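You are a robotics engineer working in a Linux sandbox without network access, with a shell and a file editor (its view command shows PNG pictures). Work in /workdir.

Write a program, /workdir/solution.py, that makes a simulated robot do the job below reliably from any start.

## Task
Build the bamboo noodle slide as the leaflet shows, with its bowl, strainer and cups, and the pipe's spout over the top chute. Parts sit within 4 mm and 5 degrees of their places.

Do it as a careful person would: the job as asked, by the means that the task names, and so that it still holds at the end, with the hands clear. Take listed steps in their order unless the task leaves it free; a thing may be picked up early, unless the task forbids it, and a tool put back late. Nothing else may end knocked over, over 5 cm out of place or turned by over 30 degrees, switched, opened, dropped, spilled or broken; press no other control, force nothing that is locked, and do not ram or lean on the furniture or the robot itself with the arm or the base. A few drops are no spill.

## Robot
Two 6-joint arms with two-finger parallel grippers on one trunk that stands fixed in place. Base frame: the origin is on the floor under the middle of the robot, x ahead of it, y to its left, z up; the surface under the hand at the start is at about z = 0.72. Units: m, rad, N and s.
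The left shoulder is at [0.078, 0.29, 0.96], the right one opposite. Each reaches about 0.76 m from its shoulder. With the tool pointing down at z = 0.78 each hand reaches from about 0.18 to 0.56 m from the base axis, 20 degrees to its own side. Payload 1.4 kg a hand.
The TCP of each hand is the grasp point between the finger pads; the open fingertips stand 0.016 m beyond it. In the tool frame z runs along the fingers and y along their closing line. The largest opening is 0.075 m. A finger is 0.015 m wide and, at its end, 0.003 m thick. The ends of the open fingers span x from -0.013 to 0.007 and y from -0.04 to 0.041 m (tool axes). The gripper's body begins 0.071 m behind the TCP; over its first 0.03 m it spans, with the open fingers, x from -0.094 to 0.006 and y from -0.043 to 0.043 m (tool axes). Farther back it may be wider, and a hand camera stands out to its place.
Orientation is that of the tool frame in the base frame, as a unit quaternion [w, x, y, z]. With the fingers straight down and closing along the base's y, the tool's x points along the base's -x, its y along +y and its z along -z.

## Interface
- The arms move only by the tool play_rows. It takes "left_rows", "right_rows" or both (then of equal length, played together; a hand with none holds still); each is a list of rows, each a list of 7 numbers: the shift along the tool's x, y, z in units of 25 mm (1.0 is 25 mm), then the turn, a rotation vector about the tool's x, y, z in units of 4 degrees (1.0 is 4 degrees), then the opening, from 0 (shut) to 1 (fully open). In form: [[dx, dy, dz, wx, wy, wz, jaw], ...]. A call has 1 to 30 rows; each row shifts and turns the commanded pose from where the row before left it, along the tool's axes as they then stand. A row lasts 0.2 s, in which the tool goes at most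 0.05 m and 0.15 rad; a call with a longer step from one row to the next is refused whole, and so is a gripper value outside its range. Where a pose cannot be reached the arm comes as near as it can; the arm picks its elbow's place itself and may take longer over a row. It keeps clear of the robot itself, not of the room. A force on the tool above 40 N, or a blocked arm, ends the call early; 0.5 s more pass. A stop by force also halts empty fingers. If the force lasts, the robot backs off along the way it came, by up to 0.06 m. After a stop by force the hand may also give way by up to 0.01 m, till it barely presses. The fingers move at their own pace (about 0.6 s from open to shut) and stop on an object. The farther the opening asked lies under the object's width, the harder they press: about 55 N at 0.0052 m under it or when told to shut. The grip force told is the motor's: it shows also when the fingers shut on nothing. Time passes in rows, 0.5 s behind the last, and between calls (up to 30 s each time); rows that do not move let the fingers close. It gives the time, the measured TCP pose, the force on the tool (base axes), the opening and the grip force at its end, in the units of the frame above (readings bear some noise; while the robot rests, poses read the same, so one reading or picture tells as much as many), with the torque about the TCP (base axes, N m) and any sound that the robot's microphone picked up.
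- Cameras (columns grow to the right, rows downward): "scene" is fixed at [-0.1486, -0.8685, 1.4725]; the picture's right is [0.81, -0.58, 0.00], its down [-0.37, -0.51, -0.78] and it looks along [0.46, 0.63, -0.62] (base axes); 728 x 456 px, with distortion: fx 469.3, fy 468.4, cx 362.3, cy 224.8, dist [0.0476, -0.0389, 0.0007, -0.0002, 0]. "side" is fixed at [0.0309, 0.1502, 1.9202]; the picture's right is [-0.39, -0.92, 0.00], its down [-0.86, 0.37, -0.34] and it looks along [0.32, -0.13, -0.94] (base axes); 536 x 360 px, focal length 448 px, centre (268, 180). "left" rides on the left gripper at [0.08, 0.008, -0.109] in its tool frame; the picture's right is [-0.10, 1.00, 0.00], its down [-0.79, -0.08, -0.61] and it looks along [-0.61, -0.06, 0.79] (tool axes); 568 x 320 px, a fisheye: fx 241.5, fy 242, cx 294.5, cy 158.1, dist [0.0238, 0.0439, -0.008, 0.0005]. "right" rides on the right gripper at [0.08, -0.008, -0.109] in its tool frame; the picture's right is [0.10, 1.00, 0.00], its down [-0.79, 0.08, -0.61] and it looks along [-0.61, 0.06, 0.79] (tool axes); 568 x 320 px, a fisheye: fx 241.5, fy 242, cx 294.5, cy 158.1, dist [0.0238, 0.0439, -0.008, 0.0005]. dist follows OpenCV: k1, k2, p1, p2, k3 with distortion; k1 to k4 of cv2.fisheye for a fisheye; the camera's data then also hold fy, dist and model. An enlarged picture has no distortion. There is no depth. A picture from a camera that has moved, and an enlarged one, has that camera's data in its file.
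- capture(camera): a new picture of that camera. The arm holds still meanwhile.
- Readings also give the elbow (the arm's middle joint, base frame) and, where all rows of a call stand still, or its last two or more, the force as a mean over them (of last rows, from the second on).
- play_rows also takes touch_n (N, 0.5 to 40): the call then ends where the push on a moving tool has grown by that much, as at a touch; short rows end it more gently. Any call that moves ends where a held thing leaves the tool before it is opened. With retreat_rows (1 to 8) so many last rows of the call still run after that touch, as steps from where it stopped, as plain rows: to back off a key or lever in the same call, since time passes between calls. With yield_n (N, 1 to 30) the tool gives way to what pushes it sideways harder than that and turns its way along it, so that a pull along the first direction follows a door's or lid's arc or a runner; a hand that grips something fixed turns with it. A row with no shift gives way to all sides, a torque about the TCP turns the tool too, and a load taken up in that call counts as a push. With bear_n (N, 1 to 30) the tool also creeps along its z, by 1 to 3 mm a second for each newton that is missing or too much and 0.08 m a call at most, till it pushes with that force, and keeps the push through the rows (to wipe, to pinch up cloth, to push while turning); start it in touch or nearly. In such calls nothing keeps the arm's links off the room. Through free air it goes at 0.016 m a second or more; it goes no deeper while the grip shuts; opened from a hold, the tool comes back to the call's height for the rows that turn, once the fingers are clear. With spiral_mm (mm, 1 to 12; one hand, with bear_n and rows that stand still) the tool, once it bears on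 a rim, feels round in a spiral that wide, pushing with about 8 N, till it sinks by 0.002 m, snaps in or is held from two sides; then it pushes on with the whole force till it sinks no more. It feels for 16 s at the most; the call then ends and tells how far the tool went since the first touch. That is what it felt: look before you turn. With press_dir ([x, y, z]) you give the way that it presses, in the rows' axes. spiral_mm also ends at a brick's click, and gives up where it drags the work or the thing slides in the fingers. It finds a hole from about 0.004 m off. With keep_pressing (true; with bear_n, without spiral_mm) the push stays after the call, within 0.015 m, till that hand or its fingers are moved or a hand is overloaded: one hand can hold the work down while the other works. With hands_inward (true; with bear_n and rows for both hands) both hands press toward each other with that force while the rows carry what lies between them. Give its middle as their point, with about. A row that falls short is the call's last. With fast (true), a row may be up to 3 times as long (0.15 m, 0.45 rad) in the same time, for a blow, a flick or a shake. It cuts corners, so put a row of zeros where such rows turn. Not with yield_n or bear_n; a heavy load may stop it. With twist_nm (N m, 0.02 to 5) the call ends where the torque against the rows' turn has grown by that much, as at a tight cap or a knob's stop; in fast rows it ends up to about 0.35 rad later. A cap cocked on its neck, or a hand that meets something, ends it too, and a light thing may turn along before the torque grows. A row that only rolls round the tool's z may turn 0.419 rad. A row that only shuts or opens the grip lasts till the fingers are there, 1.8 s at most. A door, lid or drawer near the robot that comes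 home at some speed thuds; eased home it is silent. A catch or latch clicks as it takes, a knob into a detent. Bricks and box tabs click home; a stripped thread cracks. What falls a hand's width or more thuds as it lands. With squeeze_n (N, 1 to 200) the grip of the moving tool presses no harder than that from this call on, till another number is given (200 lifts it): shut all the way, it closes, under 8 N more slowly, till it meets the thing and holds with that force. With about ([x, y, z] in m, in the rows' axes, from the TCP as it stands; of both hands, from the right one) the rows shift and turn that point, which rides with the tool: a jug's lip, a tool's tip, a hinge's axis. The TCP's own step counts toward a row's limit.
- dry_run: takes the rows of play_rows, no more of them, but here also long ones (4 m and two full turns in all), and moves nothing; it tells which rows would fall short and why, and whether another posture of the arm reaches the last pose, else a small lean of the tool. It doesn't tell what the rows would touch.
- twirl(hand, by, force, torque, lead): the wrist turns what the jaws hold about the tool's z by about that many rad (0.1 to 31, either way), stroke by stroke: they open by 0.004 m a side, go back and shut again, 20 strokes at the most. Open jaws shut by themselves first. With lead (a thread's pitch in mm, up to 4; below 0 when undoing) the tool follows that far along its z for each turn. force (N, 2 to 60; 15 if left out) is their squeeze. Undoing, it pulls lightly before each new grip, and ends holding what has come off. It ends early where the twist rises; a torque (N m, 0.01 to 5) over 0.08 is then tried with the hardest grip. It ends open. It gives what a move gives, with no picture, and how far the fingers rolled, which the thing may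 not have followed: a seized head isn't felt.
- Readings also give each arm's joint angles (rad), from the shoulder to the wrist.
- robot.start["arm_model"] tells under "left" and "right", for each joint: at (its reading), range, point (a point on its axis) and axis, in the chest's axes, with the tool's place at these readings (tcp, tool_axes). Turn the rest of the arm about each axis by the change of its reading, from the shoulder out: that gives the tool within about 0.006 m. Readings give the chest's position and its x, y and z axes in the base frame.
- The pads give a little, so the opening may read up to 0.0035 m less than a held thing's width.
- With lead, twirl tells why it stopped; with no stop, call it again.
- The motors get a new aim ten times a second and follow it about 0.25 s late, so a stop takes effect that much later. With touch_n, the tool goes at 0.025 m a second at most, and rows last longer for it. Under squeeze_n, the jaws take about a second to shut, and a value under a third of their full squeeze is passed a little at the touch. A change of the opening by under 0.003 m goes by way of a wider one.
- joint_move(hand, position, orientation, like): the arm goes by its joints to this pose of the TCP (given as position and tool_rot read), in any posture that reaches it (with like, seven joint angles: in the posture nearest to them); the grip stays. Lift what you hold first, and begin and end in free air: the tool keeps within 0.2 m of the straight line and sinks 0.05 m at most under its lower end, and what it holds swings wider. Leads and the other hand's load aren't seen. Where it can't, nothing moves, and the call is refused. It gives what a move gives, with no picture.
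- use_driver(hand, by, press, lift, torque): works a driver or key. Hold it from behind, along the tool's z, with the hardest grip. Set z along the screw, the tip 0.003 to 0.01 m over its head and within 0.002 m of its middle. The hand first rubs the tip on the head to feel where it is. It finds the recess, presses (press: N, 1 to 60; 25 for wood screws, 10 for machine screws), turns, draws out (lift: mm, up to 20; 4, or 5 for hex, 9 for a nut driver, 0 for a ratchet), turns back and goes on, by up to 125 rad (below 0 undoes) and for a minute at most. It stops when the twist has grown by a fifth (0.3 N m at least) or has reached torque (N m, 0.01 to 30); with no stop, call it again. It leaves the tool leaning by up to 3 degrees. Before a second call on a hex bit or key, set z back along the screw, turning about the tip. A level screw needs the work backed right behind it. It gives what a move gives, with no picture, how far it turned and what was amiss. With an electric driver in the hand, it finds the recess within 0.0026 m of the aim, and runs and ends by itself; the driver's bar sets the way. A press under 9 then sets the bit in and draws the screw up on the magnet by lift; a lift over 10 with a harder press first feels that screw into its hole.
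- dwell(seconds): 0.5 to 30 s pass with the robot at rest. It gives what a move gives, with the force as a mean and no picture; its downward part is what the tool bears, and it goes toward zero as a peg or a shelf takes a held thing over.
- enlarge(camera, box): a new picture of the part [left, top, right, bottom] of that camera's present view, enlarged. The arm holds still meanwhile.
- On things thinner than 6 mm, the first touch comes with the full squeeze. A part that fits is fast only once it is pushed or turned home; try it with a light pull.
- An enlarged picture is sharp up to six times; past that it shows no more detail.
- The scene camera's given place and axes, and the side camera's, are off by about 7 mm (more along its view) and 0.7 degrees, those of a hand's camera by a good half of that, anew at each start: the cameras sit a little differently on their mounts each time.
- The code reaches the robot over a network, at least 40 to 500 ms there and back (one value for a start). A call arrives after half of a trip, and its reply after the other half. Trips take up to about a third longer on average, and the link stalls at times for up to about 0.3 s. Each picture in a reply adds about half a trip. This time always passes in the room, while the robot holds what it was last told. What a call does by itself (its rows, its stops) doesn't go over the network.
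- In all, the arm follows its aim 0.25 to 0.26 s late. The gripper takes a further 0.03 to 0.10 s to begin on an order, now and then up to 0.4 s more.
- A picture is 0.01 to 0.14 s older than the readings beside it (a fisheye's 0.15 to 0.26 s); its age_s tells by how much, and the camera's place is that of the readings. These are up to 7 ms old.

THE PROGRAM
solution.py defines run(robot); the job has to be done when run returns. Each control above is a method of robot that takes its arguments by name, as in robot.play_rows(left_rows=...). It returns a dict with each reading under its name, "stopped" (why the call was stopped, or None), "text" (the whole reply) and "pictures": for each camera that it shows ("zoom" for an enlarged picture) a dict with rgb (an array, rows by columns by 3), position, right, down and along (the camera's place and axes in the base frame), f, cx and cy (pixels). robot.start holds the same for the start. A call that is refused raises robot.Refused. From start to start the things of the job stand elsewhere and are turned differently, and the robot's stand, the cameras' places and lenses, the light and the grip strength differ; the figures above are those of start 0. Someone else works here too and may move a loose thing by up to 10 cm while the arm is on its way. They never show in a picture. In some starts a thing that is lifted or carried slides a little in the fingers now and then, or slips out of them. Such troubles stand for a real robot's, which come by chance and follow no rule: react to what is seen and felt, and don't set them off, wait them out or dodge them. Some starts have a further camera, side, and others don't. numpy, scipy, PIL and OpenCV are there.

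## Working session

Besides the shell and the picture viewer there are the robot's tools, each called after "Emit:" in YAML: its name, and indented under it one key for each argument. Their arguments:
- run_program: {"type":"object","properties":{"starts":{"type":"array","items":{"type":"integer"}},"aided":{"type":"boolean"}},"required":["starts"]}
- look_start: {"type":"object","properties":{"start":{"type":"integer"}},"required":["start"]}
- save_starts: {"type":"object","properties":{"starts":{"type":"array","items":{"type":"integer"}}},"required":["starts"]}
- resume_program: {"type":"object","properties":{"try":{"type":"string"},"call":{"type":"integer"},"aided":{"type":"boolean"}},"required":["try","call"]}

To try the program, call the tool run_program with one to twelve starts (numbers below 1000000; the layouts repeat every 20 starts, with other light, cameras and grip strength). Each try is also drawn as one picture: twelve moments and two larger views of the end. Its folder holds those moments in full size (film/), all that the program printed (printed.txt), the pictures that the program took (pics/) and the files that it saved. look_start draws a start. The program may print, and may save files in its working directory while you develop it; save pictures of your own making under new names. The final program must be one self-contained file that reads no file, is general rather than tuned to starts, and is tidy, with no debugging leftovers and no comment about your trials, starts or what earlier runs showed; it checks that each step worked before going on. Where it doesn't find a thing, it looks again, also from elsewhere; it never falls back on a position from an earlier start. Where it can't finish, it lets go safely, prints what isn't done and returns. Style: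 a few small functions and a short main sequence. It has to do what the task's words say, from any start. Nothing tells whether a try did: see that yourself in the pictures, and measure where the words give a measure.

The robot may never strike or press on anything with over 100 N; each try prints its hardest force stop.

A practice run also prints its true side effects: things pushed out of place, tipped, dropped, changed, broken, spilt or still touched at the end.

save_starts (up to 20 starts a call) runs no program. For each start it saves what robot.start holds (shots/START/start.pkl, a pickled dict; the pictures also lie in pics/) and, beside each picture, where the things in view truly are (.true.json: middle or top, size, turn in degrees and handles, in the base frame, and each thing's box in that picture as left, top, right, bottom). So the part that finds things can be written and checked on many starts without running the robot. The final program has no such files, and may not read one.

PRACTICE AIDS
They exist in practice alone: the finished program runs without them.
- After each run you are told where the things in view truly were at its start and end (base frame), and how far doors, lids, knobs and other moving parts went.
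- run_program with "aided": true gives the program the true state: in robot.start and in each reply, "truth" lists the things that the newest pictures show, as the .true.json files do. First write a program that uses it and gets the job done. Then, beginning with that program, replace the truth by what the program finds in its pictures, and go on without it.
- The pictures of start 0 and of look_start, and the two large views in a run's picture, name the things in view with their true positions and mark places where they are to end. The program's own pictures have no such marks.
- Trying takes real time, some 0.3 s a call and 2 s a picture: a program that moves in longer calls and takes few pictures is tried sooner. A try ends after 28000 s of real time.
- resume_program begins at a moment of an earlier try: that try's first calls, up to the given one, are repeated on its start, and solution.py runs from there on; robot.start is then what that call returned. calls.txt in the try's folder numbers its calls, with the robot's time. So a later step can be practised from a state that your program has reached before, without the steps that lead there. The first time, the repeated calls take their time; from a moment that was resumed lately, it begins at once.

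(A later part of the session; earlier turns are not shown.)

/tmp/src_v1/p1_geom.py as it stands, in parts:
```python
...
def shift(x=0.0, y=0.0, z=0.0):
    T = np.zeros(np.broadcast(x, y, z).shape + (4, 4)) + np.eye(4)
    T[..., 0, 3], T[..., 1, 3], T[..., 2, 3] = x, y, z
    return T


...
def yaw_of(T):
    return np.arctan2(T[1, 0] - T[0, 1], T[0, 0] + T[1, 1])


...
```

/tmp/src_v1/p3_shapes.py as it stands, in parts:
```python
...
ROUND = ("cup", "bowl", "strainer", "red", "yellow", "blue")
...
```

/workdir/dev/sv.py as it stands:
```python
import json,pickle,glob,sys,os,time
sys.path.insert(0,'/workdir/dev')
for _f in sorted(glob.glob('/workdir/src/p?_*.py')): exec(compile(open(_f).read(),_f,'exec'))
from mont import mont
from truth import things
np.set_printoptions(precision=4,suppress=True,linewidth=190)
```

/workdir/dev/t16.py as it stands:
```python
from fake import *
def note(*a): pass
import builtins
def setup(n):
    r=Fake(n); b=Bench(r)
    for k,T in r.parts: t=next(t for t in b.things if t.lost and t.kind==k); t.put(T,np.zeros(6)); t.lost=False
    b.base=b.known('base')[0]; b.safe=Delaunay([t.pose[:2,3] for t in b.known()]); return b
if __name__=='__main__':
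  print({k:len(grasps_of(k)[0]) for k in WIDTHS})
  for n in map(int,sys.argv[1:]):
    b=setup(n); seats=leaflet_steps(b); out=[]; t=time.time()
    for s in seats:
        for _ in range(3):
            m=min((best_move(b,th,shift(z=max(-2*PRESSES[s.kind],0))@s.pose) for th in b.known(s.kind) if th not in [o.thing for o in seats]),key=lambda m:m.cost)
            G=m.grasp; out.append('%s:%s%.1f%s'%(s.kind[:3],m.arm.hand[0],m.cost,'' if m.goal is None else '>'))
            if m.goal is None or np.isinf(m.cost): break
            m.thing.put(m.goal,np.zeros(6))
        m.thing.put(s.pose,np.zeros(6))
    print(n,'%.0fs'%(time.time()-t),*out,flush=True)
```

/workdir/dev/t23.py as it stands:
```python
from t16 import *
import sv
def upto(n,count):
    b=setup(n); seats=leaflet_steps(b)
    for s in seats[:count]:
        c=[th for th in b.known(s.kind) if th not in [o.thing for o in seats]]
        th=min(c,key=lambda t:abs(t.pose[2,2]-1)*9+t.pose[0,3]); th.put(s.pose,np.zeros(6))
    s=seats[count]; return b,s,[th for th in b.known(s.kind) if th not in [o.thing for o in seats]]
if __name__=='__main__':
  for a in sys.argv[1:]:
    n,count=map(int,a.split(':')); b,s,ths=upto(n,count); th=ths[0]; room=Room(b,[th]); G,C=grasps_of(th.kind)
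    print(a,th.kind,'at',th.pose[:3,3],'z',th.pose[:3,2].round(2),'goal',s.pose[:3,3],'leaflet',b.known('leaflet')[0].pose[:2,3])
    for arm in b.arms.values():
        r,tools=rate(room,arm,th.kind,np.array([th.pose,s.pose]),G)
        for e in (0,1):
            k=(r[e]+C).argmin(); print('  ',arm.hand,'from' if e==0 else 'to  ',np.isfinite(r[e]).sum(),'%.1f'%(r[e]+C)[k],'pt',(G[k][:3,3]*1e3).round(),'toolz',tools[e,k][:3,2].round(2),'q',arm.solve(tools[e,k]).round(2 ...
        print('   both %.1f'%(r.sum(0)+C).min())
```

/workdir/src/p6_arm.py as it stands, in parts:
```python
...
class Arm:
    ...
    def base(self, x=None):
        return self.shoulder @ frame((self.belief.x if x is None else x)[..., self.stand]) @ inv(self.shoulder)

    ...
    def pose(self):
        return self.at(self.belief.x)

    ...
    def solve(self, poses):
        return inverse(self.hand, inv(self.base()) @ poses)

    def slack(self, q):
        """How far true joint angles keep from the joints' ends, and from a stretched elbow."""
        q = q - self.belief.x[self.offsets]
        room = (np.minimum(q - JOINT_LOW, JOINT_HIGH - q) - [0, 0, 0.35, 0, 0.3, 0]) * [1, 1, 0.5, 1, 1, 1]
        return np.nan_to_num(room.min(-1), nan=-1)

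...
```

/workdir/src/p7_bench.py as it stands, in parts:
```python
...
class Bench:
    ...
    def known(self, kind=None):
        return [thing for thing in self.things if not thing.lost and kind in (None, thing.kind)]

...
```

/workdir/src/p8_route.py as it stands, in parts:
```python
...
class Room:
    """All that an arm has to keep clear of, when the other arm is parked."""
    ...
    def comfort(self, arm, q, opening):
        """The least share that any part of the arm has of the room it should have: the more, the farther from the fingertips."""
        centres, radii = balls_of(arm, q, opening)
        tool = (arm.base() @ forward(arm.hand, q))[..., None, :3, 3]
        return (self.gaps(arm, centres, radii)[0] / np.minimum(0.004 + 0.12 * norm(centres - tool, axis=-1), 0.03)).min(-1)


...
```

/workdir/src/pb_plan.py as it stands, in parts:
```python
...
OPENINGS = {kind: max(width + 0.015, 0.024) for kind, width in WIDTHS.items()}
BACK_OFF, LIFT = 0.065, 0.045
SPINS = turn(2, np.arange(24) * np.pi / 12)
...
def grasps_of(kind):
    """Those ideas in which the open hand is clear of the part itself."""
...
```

```bash
cd /workdir/dev; cat t9.py; export OMP_NUM_THREADS=1; cat > t24.py <<'E'
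from t16 import *
for n in range(20):
    b=setup(n); B=b.base.pose
    print(n,'base',B[:2,3].round(3),round(np.degrees(yaw_of(B)),1),' '.join('%s(%.2f,%.2f)'%(t.kind[:3],*t.pose[:2,3]) for t in b.known() if t.kind not in('base','leaflet')))
E
python t24.py
```

```text
from sv import *
KEY={'noodle':'base','short':'red','medium':'yellow','tall':'blue','bamboo water':'pipe','white':'cup','blue':'bowl','woven':'strainer','bamboo chute':'chute','cane':'holder'}
def true_poses(ts):
    out=[]
    for t in ts:
        m=[v for k,v in KEY.items() if t['name'].startswith(k)]
        if not m: continue
        m=m[0]; T=shift(*t['centre'][:2],t['foot_top_z'][0])@turn(2,np.radians(t['yaw']))
        if m=='pipe': T=T@shift(-.0225)
        if t['tilt']>60: T=shift(*t['centre'])@turn(2,np.radians(t['yaw']))@turn(0,np.pi/2)@shift(z=-.028)
        out.append((m,T))
    return out
class Dummy:
    Refused=KeyError
    def __init__(s,n): s.start=pickle.load(open(f'/workdir/shots/{n}/start.pkl','rb'))
def synth(view,solids):
    sk=Sketch(view,solids); return np.clip(sk.colour[sk.faces],0,255).astype('u1')[:,:,::-1].copy()
def overlay(view,solids,k=1,which=None):
    im=cv2.resize(view.picture['rgb'][:,:,::-1],None,fx=k,fy=k,interpolation=cv2.INTER_CUBIC); sk=Sketch(view,solids)
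    for i in range(len(solids)):
        p,n,s=sk.edges(i,3000)
        for u in view.project(apply(solids[i].pose,p)): cv2.circle(im,tuple(np.round((u+.5)*k-.5).astype(int)),int(k>=2),(255,0,255),-1)
    return im
if __name__=='__main__':
    b=Bench(Dummy(3))
    for m,T in true_poses(things(3)): b.add(m,T,np.zeros(6))
    def Q(q1,q2,q3,tilt,q5,q6): return np.array([q1,q2,q3,np.pi-tilt-q2-q3,np.pi/2+q5,q6])
    ims=[]
    for q in[Q(0,-.25,1.55,.5,.25,-.6),Q(-.2,.35,1.0,.35,-.2,1.3),Q(.15,.45,.85,.45,-.1,-1.7),Q(.75,.1,1.25,.4,-.45,.3),Q(.5,-.1,1.35,.5,.3,.9)]:
        for h in('right','left'):
            a=b.arms[h]; a.reading=q.copy(); a.command=q.copy()
        for h in('right','left'):
            a=b.arms[h]; P=np.concatenate([apply(s.pose,s.mesh.quads).reshape(-1,3) for s in a.limbs()[2:]+[a]])
            print(h,q.round(2),a.pose[:3,3].round(2),'low %.3f ymax %.2f'%(P[:,2].min(),abs(P[:,1]).max()),'slack %.2f'%a.slack(q))
            v=b.view(h); v.blockers=v.blockers[:9] if h=='left' else v.blockers[9:]; ims.append(synth(v,b.things))
    mont(ims,4,'/workdir/v/m.png',.8)
0 base [ 0.433 -0.099] -89.0 chu(0.31,0.16) chu(0.44,0.24) chu(0.48,0.39) str(0.24,-0.38) yel(0.41,-0.36) yel(0.40,-0.42) blu(0.47,-0.37) blu(0.46,-0.43) hol(0.43,-0.40) pip(0.58,-0.42) bow(0.34,-0.60) red(0.39,-0.51) red(0.26,-0.16) cup(0.23,0.01) cup(0.24,-0.23)
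1 base [ 0.505 -0.087] -93.0 chu(0.52,0.17) chu(0.43,0.25) chu(0.58,0.37) str(0.34,-0.38) yel(0.51,-0.34) yel(0.51,-0.40) blu(0.57,-0.34) blu(0.57,-0.40) hol(0.54,-0.37) pip(0.63,-0.34) bow(0.37,-0.62) red(0.51,-0.46) red(0.64,-0.42) cup(0.31,-0.24) cup(0.33,0.00)
2 base [ 0.489 -0.141] -88.0 chu(0.46,0.11) chu(0.45,0.18) chu(0.54,0.31) str(0.30,-0.47) yel(0.53,-0.43) yel(0.52,-0.49) blu(0.59,-0.44) blu(0.58,-0.50) hol(0.56,-0.46) pip(0.68,-0.50) bow(0.35,-0.69) red(0.40,-0.56) red(0.28,-0.26) cup(0.31,-0.02) cup(0.29,-0.16)
3 base [ 0.586 -0.105] -88.0 chu(0.57,0.15) chu(0.59,0.23) chu(0.57,0.40) str(0.38,-0.40) yel(0.59,-0.35) yel(0.59,-0.41) blu(0.65,-0.35) blu(0.65,-0.41) hol(0.62,-0.38) pip(0.61,-0.48) bow(0.39,-0.54) red(0.42,-0.27) red(0.48,-0.51) cup(0.38,0.06) cup(0.37,-0.09)
4 base [0.572 0.   ] -90.0 chu(0.52,0.26) chu(0.65,0.34) chu(0.53,0.47) str(0.36,-0.23) yel(0.55,-0.27) yel(0.55,-0.33) blu(0.61,-0.27) blu(0.61,-0.33) hol(0.58,-0.30) pip(0.70,-0.37) bow(0.57,-0.44) red(0.37,-0.45) red(0.46,-0.23) cup(0.39,0.08) cup(0.38,-0.04)
5 base [0.495 0.035] -84.0 chu(0.28,0.18) chu(0.57,0.34) chu(0.39,0.52) str(0.28,-0.25) yel(0.45,-0.23) yel(0.46,-0.29) blu(0.51,-0.23) blu(0.51,-0.29) hol(0.48,-0.26) pip(0.56,-0.26) bow(0.29,-0.44) red(0.39,-0.44) red(0.52,-0.40) cup(0.29,-0.02) cup(0.27,-0.10)
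6 base [ 0.435 -0.045] -86.0 chu(0.39,0.20) chu(0.52,0.30) chu(0.41,0.42) str(0.22,-0.32) yel(0.38,-0.30) yel(0.39,-0.36) blu(0.44,-0.30) blu(0.44,-0.36) hol(0.41,-0.33) pip(0.60,-0.37) bow(0.23,-0.49) red(0.34,-0.43) red(0.41,-0.42) cup(0.21,0.22) cup(0.25,-0.19)
7 base [ 0.566 -0.107] -89.0 chu(0.51,0.16) chu(0.55,0.23) chu(0.45,0.39) str(0.35,-0.38) yel(0.51,-0.36) yel(0.51,-0.42) blu(0.57,-0.36) blu(0.57,-0.42) hol(0.54,-0.39) pip(0.54,-0.46) bow(0.43,-0.54) red(0.36,-0.24) red(0.30,-0.16) cup(0.32,0.18) cup(0.33,-0.02)
8 base [ 0.54  -0.114] -89.0 chu(0.46,0.16) chu(0.60,0.23) chu(0.53,0.38) str(0.32,-0.32) yel(0.57,-0.38) yel(0.56,-0.43) blu(0.62,-0.38) blu(0.62,-0.44) hol(0.59,-0.41) pip(0.56,-0.52) bow(0.35,-0.53) red(0.36,-0.23) red(0.67,-0.43) cup(0.38,0.07) cup(0.34,-0.06)
9 base [0.547 0.034] -93.0 chu(0.45,0.32) chu(0.65,0.51) chu(0.47,0.42) str(0.30,-0.25) yel(0.52,-0.25) yel(0.51,-0.31) blu(0.58,-0.26) blu(0.57,-0.32) hol(0.55,-0.29) pip(0.68,-0.27) bow(0.36,-0.44) red(0.55,-0.41) red(0.47,-0.46) cup(0.31,0.09) cup(0.35,-0.12)
10 base [ 0.518 -0.059] -91.0 chu(0.43,0.21) chu(0.49,0.28) chu(0.46,0.44) str(0.34,-0.12) yel(0.51,-0.30) yel(0.51,-0.36) blu(0.57,-0.30) blu(0.57,-0.36) hol(0.54,-0.33) pip(0.34,-0.25) bow(0.48,-0.48) red(0.33,-0.20) red(0.29,-0.52) cup(0.33,0.10) cup(0.32,-0.01)
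11 base [ 0.537 -0.104] -93.0 chu(0.52,0.16) chu(0.49,0.26) chu(0.58,0.41) str(0.32,-0.30) yel(0.51,-0.39) yel(0.52,-0.45) blu(0.57,-0.39) blu(0.58,-0.45) hol(0.55,-0.42) pip(0.53,-0.54) bow(0.32,-0.48) red(0.71,-0.38) red(0.30,-0.21) cup(0.33,0.09) cup(0.33,-0.10)
12 base [ 0.536 -0.057] -85.0 chu(0.48,0.20) chu(0.51,0.28) chu(0.56,0.40) str(0.33,-0.36) yel(0.51,-0.31) yel(0.51,-0.37) blu(0.57,-0.31) blu(0.57,-0.37) hol(0.54,-0.34) pip(0.60,-0.46) bow(0.46,-0.52) red(0.31,-0.53) red(0.31,-0.13) cup(0.31,0.07) cup(0.31,-0.05)
13 base [ 0.515 -0.142] -89.0 chu(0.43,0.11) chu(0.47,0.19) chu(0.44,0.31) str(0.34,-0.42) yel(0.52,-0.43) yel(0.52,-0.49) blu(0.58,-0.43) blu(0.58,-0.49) hol(0.55,-0.46) pip(0.49,-0.55) bow(0.31,-0.65) red(0.25,-0.15) red(0.30,-0.51) cup(0.34,-0.01) cup(0.34,-0.27)
14 base [ 0.527 -0.09 ] -90.0 chu(0.49,0.15) chu(0.51,0.24) chu(0.58,0.39) str(0.34,-0.37) yel(0.50,-0.38) yel(0.51,-0.44) blu(0.56,-0.38) blu(0.56,-0.44) hol(0.53,-0.41) pip(0.68,-0.37) bow(0.40,-0.58) red(0.45,-0.30) red(0.48,-0.55) cup(0.34,-0.10) cup(0.36,-0.18)
15 base [ 0.559 -0.089] 89.0 chu(0.55,0.15) chu(0.52,0.22) chu(0.47,0.37) str(0.37,-0.32) yel(0.59,-0.38) yel(0.60,-0.43) blu(0.65,-0.37) blu(0.65,-0.43) hol(0.62,-0.40) pip(0.53,-0.54) bow(0.38,-0.53) red(0.41,-0.20) red(0.48,-0.55) cup(0.36,0.14) cup(0.37,0.04)
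16 base [0.54 0.04] -91.0 chu(0.41,0.30) chu(0.52,0.39) chu(0.49,0.51) str(0.34,-0.17) yel(0.52,-0.21) yel(0.52,-0.27) blu(0.58,-0.21) blu(0.58,-0.27) hol(0.55,-0.24) pip(0.67,-0.31) bow(0.57,-0.38) red(0.30,-0.35) red(0.40,-0.34) cup(0.34,0.05) cup(0.36,-0.05)
17 base [0.498 0.003] -96.0 chu(0.45,0.26) chu(0.46,0.34) chu(0.48,0.45) str(0.29,-0.24) yel(0.45,-0.26) yel(0.45,-0.32) blu(0.51,-0.26) blu(0.51,-0.32) hol(0.48,-0.29) pip(0.41,-0.39) bow(0.28,-0.40) red(0.63,-0.29) red(0.25,-0.11) cup(0.27,0.21) cup(0.23,0.05)
18 base [ 0.59  -0.089] -88.0 chu(0.55,0.16) chu(0.53,0.27) chu(0.47,0.38) str(0.38,-0.23) yel(0.47,-0.35) yel(0.46,-0.41) blu(0.52,-0.36) blu(0.52,-0.41) hol(0.49,-0.38) pip(0.73,-0.40) bow(0.50,-0.59) red(0.35,-0.54) red(0.33,-0.47) cup(0.37,0.05) cup(0.41,-0.09)
19 base [ 0.472 -0.15 ] -90.0 chu(0.53,0.11) chu(0.44,0.18) chu(0.47,0.32) str(0.29,-0.32) yel(0.47,-0.39) yel(0.47,-0.45) blu(0.53,-0.39) blu(0.53,-0.45) hol(0.50,-0.42) pip(0.61,-0.52) bow(0.33,-0.57) red(0.45,-0.56) red(0.60,-0.30) cup(0.26,0.04) cup(0.30,-0.09)
```

```bash
cd /workdir/dev; export OMP_NUM_THREADS=1; cat > t25.py <<'E'
from t23 import *
def why(b,arm,th,pose,G,C,top=6):
    room=Room(b,[th]); kind=th.kind
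    tools=(pose@(SPINS if kind in ROUND else SPINS[:1])[:,None]@G).reshape(-1,4,4); idx=np.tile(np.arange(len(G)),len(tools)//len(G))
    q=arm.solve(np.array([tools,tools@shift(z=-0.4*BACK_OFF),tools@shift(z=-BACK_OFF),shift(z=LIFT)@tools]))
    sl=arm.slack(q); ok=np.flatnonzero(sl.min(0)>-0.1)
    if not len(ok): print('   ',arm.hand,'none reach'); return
    cf=room.comfort(arm,q[:,ok],OPENINGS[kind])
    score=np.minimum(sl[:,ok].min(0)/0.03,cf.min(0)/0.25)
    for j in np.argsort(-score)[:top]:
        k=ok[j]; print('   ',arm.hand,'pt',(G[idx[k]][:3,3]*1e3).round(),'z',tools[k][:3,2].round(2),'x',tools[k][:3,0].round(2),'slack',sl[:,k].round(2),'comf',cf[:,j].round(2),'q',q[0,k].round(2))
if __name__=='__main__':
  for a in sys.argv[1:]:
    n,count,end=map(int,a.split(':')); b,s,ths=upto(n,count); th=ths[0] if len(ths)==1 or end else max(ths,key=lambda t:abs(t.pose[2,2]-1)*9+t.pose[0,3]); G,C=grasps_of(th.kind)
    print(a,th.kind,(s.pose if end else th.pose)[:3,3])
    for arm in b.arms.values(): why(b,arm,th,s.pose if end else th.pose,G,C,4)
E
python t25.py 3:12:1 18:12:1 4:10:1 4:11:1 4:13:1 9:13:1 8:4:0 14:4:0 18:13:0 11:4:0
```

```text
3:12:1 chute [ 0.6608 -0.0783  0.883 ]
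    left none reach
    right none reach
18:12:1 chute [ 0.6648 -0.0623  0.883 ]
    left none reach
    right none reach
4:10:1 blue [0.6477 0.1091 0.739 ]
    left pt [ 10.   0. 140.] z [ 0.48 -0.84 -0.26] x [-0.13  0.22 -0.97] slack [0.34 0.3  0.24 0.34] comf [1.27 1.27 1.27 1.27] q [ 0.1   0.9   1.45 -0.35  0.67 -0.34]
    left pt [  3.  -0. 122.] z [ 0.43 -0.75 -0.5 ] x [-0.25  0.43 -0.87] slack [0.39 0.43 0.43 0.34] comf [1.27 1.27 1.27 1.27] q [ 0.16  0.97  1.16  0.19  0.83 -0.55]
    left pt [ 3. -0. 94.] z [ 0.43 -0.75 -0.5 ] x [-0.25  0.43 -0.87] slack [0.4  0.45 0.43 0.37] comf [1.27 1.27 1.27 1.27] q [ 0.16  1.01  1.19  0.11  0.83 -0.55]
    left pt [  9.   0. 127.] z [ 0.43 -0.75 -0.5 ] x [-0.25  0.43 -0.87] slack [0.4  0.44 0.43 0.35] comf [1.27 1.27 1.27 1.27] q [ 0.15  0.94  1.18  0.2   0.83 -0.56]
    right pt [  9.   0. 127.] z [ 0.75  0.43 -0.5 ] x [-0.43 -0.25 -0.87] slack [0.13 0.27 0.41 0.03] comf [-0.26  0.56  1.27  0.46] q [0.63 1.25 0.64 0.21 1.66 0.05]
    right pt [  9.   0. 127.] z [ 0.61  0.61 -0.5 ] x [-0.35 -0.35 -0.87] slack [ 0.1   0.26  0.4  -0.04] comf [-0.41  0.61  1.27  0.12] q [ 0.57  1.27  0.59  0.24  1.38 -0.11]
    right pt [  2.  -0. 121.] z [ 0.97 -0.   -0.26] x [-0.26  0.   -0.97] slack [0.1  0.24 0.37 0.06] comf [-0.45 -0.25  1.06 -0.3 ] q [ 0.75  1.38  0.58 -0.04  2.29  0.24]
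    right pt [ 10.   0. 125.] z [ 0.97 -0.   -0.26] x [-0.26  0.   -0.97] slack [0.15 0.27 0.39 0.12] comf [-0.46  0.14  1.27 -0.13] q [ 0.76  1.32  0.69 -0.08  2.3   0.24]
4:11:1 blue [ 0.6477 -0.0209  0.739 ]
    left pt [ 10.   0. 140.] z [ 0.25 -0.93 -0.26] x [-0.07  0.25 -0.97] slack [0.27 0.24 0.19 0.23] comf [0.08 0.88 0.91 0.09] q [ 0.3   1.16  0.92 -0.04  0.61 -0.39]
    left pt [  9.   0. 142.] z [ 0.87 -0.   -0.5 ] x [-0.5   0.   -0.87] slack [0.27 0.35 0.44 0.21] comf [-0.05  0.01  1.27  1.27] q [0.61 1.06 0.93 0.19 2.09 0.34]
    left pt [  9.   0. 142.] z [ 0.43 -0.75 -0.5 ] x [-0.25  0.43 -0.87] slack [0.25 0.32 0.41 0.18] comf [-0.07  0.45  1.27  1.27] q [ 0.38  1.08  0.88  0.24  1.   -0.38]
    left pt [  9.   0. 142.] z [ 0.84 -0.22 -0.5 ] x [-0.48  0.13 -0.87] slack [0.37 0.45 0.54 0.32] comf [-0.08  0.15  1.27  1.27] q [0.56 0.97 1.12 0.03 1.83 0.15]
    right pt [  7.   0. 144.] z [ 0.61  0.35 -0.71] x [-0.61 -0.35 -0.71] slack [0.17 0.26 0.35 0.02] comf [1.06 0.91 1.27 1.27] q [ 0.43  1.08  0.73  0.55  1.5  -0.07]
    right pt [  9.   0. 142.] z [ 0.61  0.61 -0.5 ] x [-0.35 -0.35 -0.87] slack [0.42 0.49 0.57 0.38] comf [0.38 0.19 1.27 1.27] q [ 0.36  0.91  1.23 -0.    1.21 -0.22]
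    right pt [  9.   0. 142.] z [ 0.75  0.43 -0.5 ] x [-0.43 -0.25 -0.87] slack [0.46 0.53 0.54 0.42] comf [0.34 0.11 1.27 1.27] q [ 0.42  0.87  1.31 -0.09  1.48 -0.05]
    right pt [  3.  -0. 137.] z [ 0.61  0.61 -0.5 ] x [-0.35 -0.35 -0.87] slack [0.4  0.47 0.56 0.36] comf [0.22 0.05 1.27 1.27] q [ 0.37  0.94  1.19  0.    1.21 -0.22]
4:13:1 pipe [0.6477 0.1759 0.739 ]
    left pt [ -0.  -0. 154.] z [ 0.24 -0.66 -0.71] x [ 0.24 -0.66  0.71] slack [0.05 0.09 0.12 0.04] comf [1.27 1.27 1.27 0.74] q [-0.03  1.17  0.7   0.97  0.83  2.01]
    left pt [ -2.  -2. 150.] z [ 0.62 -0.74 -0.26] x [-0.17  0.2  -0.97] slack [0.42 0.38 0.32 0.42] comf [1.27 1.27 1.27 0.16] q [ 0.02  0.81  1.58 -0.44  0.75 -0.29]
    left pt [ -2.  -1. 149.] z [ 0.64 -0.77 -0.  ] x [ 0.  0. -1.] slack [0.35 0.31 0.24 0.35] comf [1.27 1.27 1.27 0.12] q [-0.01  0.94  1.69 -1.06  0.69 -0.  ]
    left pt [ -2.  -2. 186.] z [ 0.56 -0.66 -0.5 ] x [-0.32  0.38 -0.87] slack [0.43 0.47 0.49 0.37] comf [0.04 1.27 1.27 1.27] q [ 0.06  0.78  1.25  0.24  0.89 -0.49]
    right none reach
9:13:1 pipe [0.6318 0.2057 0.739 ]
    left pt [ -2.  -2. 150.] z [ 0.58 -0.77 -0.26] x [-0.16  0.21 -0.97] slack [0.3  0.26 0.2  0.3 ] comf [1.27 1.27 1.27 0.16] q [-0.06  0.78  1.63 -0.39  0.64 -0.37]
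    left pt [ -0.  -0. 154.] z [ 0.21 -0.68 -0.71] x [ 0.21 -0.68  0.71] slack [0.15 0.12 0.04 0.02] comf [1.27 1.27 1.27 0.74] q [-0.09  1.18  0.68  1.09  0.81  1.86]
    left pt [ -2.  -1. 149.] z [ 0.6 -0.8 -0. ] x [ 0.  0. -1.] slack [0.23 0.18 0.1  0.23] comf [1.27 1.27 1.27 0.12] q [-0.09  0.92  1.73 -1.08  0.56 -0.  ]
    left pt [ -2.  -2. 186.] z [ 0.52 -0.69 -0.5 ] x [-0.3   0.4  -0.87] slack [0.46 0.44 0.4  0.39] comf [0.04 1.27 1.27 1.27] q [-0.01  0.74  1.3   0.3   0.8  -0.6 ]
    right none reach
8:4:0 red [ 0.67  -0.434  0.734]
    left none reach
    right pt [10.  0. 40.] z [ 0.91 -0.33 -0.26] x [-0.24  0.09 -0.97] slack [0.5  0.43 0.33 0.48] comf [-0.9  -0.79 -0.77 -0.92] q [-0.17  1.07  1.7  -0.94  1.74  0.05]
    right pt [ 9.  0. 42.] z [ 0.81 -0.3  -0.5 ] x [-0.47  0.17 -0.87] slack [0.57 0.52 0.42 0.57] comf [-0.93 -0.93 -0.81 -0.93] q [-0.18  1.    1.53 -0.44  1.72  0.08]
    right pt [ 7.  0. 44.] z [ 0.58 -0.41 -0.71] x [-0.58  0.41 -0.71] slack [0.35 0.42 0.5  0.33] comf [-0.95 -0.94 -0.65 -0.86] q [-0.15  1.11  1.09  0.21  1.89  0.34]
    right pt [10.  0. 40.] z [ 0.95  0.17 -0.26] x [-0.25 -0.04 -0.97] slack [0.54 0.48 0.39 0.52] comf [-0.89 -0.98 -0.75 -0.59] q [-0.34  1.1   1.62 -0.85  1.07 -0.15]
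14:4:0 red [ 0.448  -0.3011  0.732 ]
    left none reach
    right pt [10.  0. 37.] z [ 0.26  0.02 -0.97] x [-0.07  1.    0.  ] slack [0.33 0.32 0.31 0.34] comf [-0.19  0.71  1.27  0.92] q [-0.24  0.65  2.04  0.19  1.49  1.27]
    right pt [ 2. -0. 35.] z [-0. -0. -1.] x [-0.07  1.   -0.  ] slack [0.49 0.5  0.52 0.51] comf [-0.52 -0.65  0.06 -0.44] q [-0.2   0.82  1.72  0.61  1.57  1.3 ]
    right pt [10.  0. 40.] z [ 0.23  0.28 -0.93] x [-0.13  0.96  0.25] slack [0.4  0.4  0.4  0.41] comf [-0.67 -0.3   1.13 -0.25] q [-0.35  0.77  1.9   0.34  1.23  1.14]
    right pt [10.  0. 37.] z [-0. -0. -1.] x [-0.07  1.   -0.  ] slack [0.5  0.5  0.52 0.51] comf [-0.42 -0.69  0.38 -0.25] q [-0.21  0.8   1.71  0.63  1.57  1.3 ]
18:13:0 pipe [ 0.7286 -0.4005  0.72  ]
    left none reach
    right pt [ -0.   2. 184.] z [ 0.99  0.16 -0.  ] x [-0.  0. -1.] slack [0.53 0.55 0.45 0.53] comf [1.27 1.27 1.27 1.27] q [-0.25  1.01  1.45 -0.89  1.17  0.  ]
    right pt [ -1.   2. 184.] z [ 0.87  0.48 -0.  ] x [-0.  0. -1.] slack [0.39 0.36 0.3  0.39] comf [1.27 1.27 1.27 1.27] q [-0.34  1.13  1.2  -0.76  0.73  0.  ]
    right pt [ -1.   2. 185.] z [ 0.84  0.47 -0.26] x [-0.23 -0.13 -0.97] slack [0.31 0.39 0.37 0.27] comf [1.27 1.27 1.27 1.27] q [-0.31  1.07  1.01 -0.14  0.79 -0.27]
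    right pt [ -0.   2. 150.] z [ 0.95  0.15 -0.26] x [-0.26 -0.04 -0.97] slack [0.47 0.55 0.51 0.45] comf [1.27 1.27 1.27 1.27] q [-0.23  1.01  1.32 -0.48  1.19 -0.11]
11:4:0 red [ 0.709 -0.378  0.72 ]
    left none reach
    right pt [ 7.  0. 44.] z [ 0.57 -0.42 -0.71] x [-0.57  0.42 -0.71] slack [0.12 0.23 0.34 0.09] comf [1.27 1.27 0.94 1.27] q [-0.04  1.36  0.63  0.46  1.97  0.44]
    right pt [ 3.  0. 37.] z [ 0.57 -0.42 -0.71] x [-0.57  0.42 -0.71] slack [0.08 0.21 0.33 0.05] comf [1.02 1.27 1.   1.27] q [-0.04  1.42  0.55  0.48  1.97  0.44]
    right pt [ 3.  0. 37.] z [ 0.66 -0.25 -0.71] x [-0.66  0.25 -0.71] slack [0.2  0.31 0.42 0.19] comf [0.99 1.17 0.41 1.13] q [-0.08  1.3   0.79  0.28  1.77  0.2 ]
    right pt [ 7.  0. 44.] z [ 0.66 -0.25 -0.71] x [-0.66  0.25 -0.71] slack [0.23 0.33 0.43 0.22] comf [1.09 1.27 0.11 1.23] q [-0.08  1.26  0.85  0.27  1.77  0.21]
```

```bash
cd /workdir; grep -E "move|slid|SETBACK" runs/012_start1/notes.txt | head -60; ls runs; ls shots/14/pics
```

```text
51 176s move cup left 1.43 [2.3 1.3 44.0 | 173.9 46.6 0.0] True
61 203s slid [1.0 0.1 0.5 | -1.6 -1.3 -0.1]
63 207s slid [0.5 -0.7 -0.9 | 0.9 0.7 -0.1]
84 238s move cup left 1.59 [-0.1 -0.3 43.0 | 115.4 88.5 -47.8] True
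98 263s slid [0.8 -0.5 -2.0 | 2.1 0.3 1.5]
100 270s slid [-0.3 1.2 -1.1 | -0.4 -2.4 0.6]
128 306s move bowl right 1.43 [-31.3 33.3 38.0 | 159.4 66.0 4.6] True
143 338s slid [-2.5 -0.6 1.4 | -2.8 0.6 1.8]
145 347s slid [4.4 0.2 0.3 | -0.0 -0.1 4.9]
170 378s move strainer right 3.46 [-44.0 -11.9 40.5 | 108.1 140.8 4.9] True
180 396s slid [-0.4 0.9 0.2 | -3.2 4.2 5.0]
183 404s slid [-0.2 0.3 0.3 | -0.1 -0.1 -0.7]
202 427s move red right 2.12 [-1.3 -2.2 37.3 | -69.2 119.8 28.7] True
214 458s slid [-0.4 -2.2 1.2 | 0.6 2.4 -0.9]
217 471s slid [-0.7 0.1 1.5 | -0.4 2.0 0.2]
232 490s move red right 6.9 [-5.0 -5.0 44.1 | -140.8 -58.3 -58.3] True
247 525s slid [-3.9 0.3 6.4 | -1.2 7.9 1.7]
251 545s slid [0.3 -0.1 -0.8 | -0.2 1.6 -0.1]
274 576s move chute left 1.5 [-22.1 -0.0 48.2 | 0.0 150.0 0.0] True
289 610s slid [-0.7 1.7 -0.3 | 0.4 -0.0 -0.3]
291 616s slid [-0.0 0.0 -0.1 | -0.0 -0.1 0.0]
311 635s move yellow right 1.59 [-2.5 0.7 87.3 | 17.6 134.1 -7.3] True
326 673s slid [0.5 1.8 0.1 | 0.3 -0.1 -1.0]
328 682s slid [-0.0 0.0 0.0 | 0.2 0.2 -0.1]
350 714s slid [0.0 0.1 0.4 | 0.1 -0.2 -0.0]
372 744s slid [-0.1 0.2 0.4 | 0.1 -0.1 0.0]
394 775s slid [-0.1 0.1 0.4 | 0.0 0.0 0.0]
413 802s SETBACK the yellow does not go into its seat
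417 812s slid [-0.0 0.2 0.3 | 0.1 -0.4 -0.0]
427 824s move yellow right 1.59 [1.5 1.5 73.5 | 159.8 66.2 -21.0] True
441 860s slid [-0.5 -1.7 0.8 | -0.4 -0.2 -0.4]
444 870s slid [-0.2 -0.1 0.1 | 0.4 0.0 -0.0]
470 908s move yellow right 1.69 [-2.5 0.7 87.3 | 17.6 134.1 -7.3] True
484 936s slid [-1.0 2.1 0.3 | -0.0 0.1 -0.9]
486 946s slid [0.0 -0.1 -0.1 | 0.0 -1.0 0.1]
511 983s move chute left 2.21 [22.0 0.0 44.2 | 166.3 -0.0 -68.9] True
524 1010s slid [0.6 0.2 0.4 | 1.7 0.0 -1.5]
526 1017s slid [-0.5 -0.6 0.5 | -1.9 0.2 1.7]
550 1044s move blue right 2.6 [-7.1 0.0 144.1 | 0.0 135.0 0.0] True
561 1072s slid [1.1 4.2 0.0 | -0.2 0.2 -0.9]
564 1091s slid [-0.3 0.5 0.6 | 0.0 0.5 -0.1]
586 1124s slid [-0.3 -0.1 0.4 | -0.4 0.4 -0.5]
608 1157s slid [-0.3 0.0 0.3 | -0.6 0.5 -0.7]
630 1190s slid [-0.3 -0.1 0.6 | -0.4 0.4 -0.3]
651 1222s SETBACK the blue does not go into its seat
656 1237s slid [-0.4 0.1 0.8 | -0.5 0.4 -0.6]
666 1248s move blue right 2.83 [-6.8 1.8 144.1 | 17.6 134.1 -7.3] True
680 1280s slid [-3.3 3.8 3.3 | -1.8 2.4 -2.4]
683 1290s slid [0.3 0.2 0.5 | -0.1 -0.4 -0.5]
705 1322s slid [0.0 0.1 -0.1 | 0.4 -0.0 0.4]
727 1355s slid [-1.8 0.2 3.2 | -1.7 1.9 -2.6]
749 1388s slid [-0.2 0.1 0.4 | -0.2 0.3 -0.4]
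770 1422s SETBACK the blue does not go into its seat
775 1434s slid [-3.3 0.3 5.4 | 0.5 3.9 1.0]
785 1446s move blue right 2.64 [-3.5 6.1 144.1 | 69.2 119.8 -28.7] True
799 1478s slid [0.3 3.1 1.3 | -0.1 0.5 -2.3]
802 1489s slid [-1.3 -0.2 0.9 | -1.0 1.1 -1.1]
824 1522s slid [-0.3 0.1 0.6 | -0.2 0.5 -0.2]
846 1554s slid [-0.1 0.3 0.2 | 0.5 0.4 0.1]
868 1587s slid [-2.1 -0.3 2.1 | -1.3 2.1 -1.2]
002_start0
003_start0
004_start0
005_start0
006_start4
007_start0
007_start6
008_start0
008_start6
009_start0
009_start4
010_start1
011_start2
012_start1
000_left.json
000_left.png
000_left.true.json
000_right.json
000_right.png
000_right.true.json
000_scene.json
000_scene.png
000_scene.true.json
000_side.json
000_side.png
000_side.true.json
```

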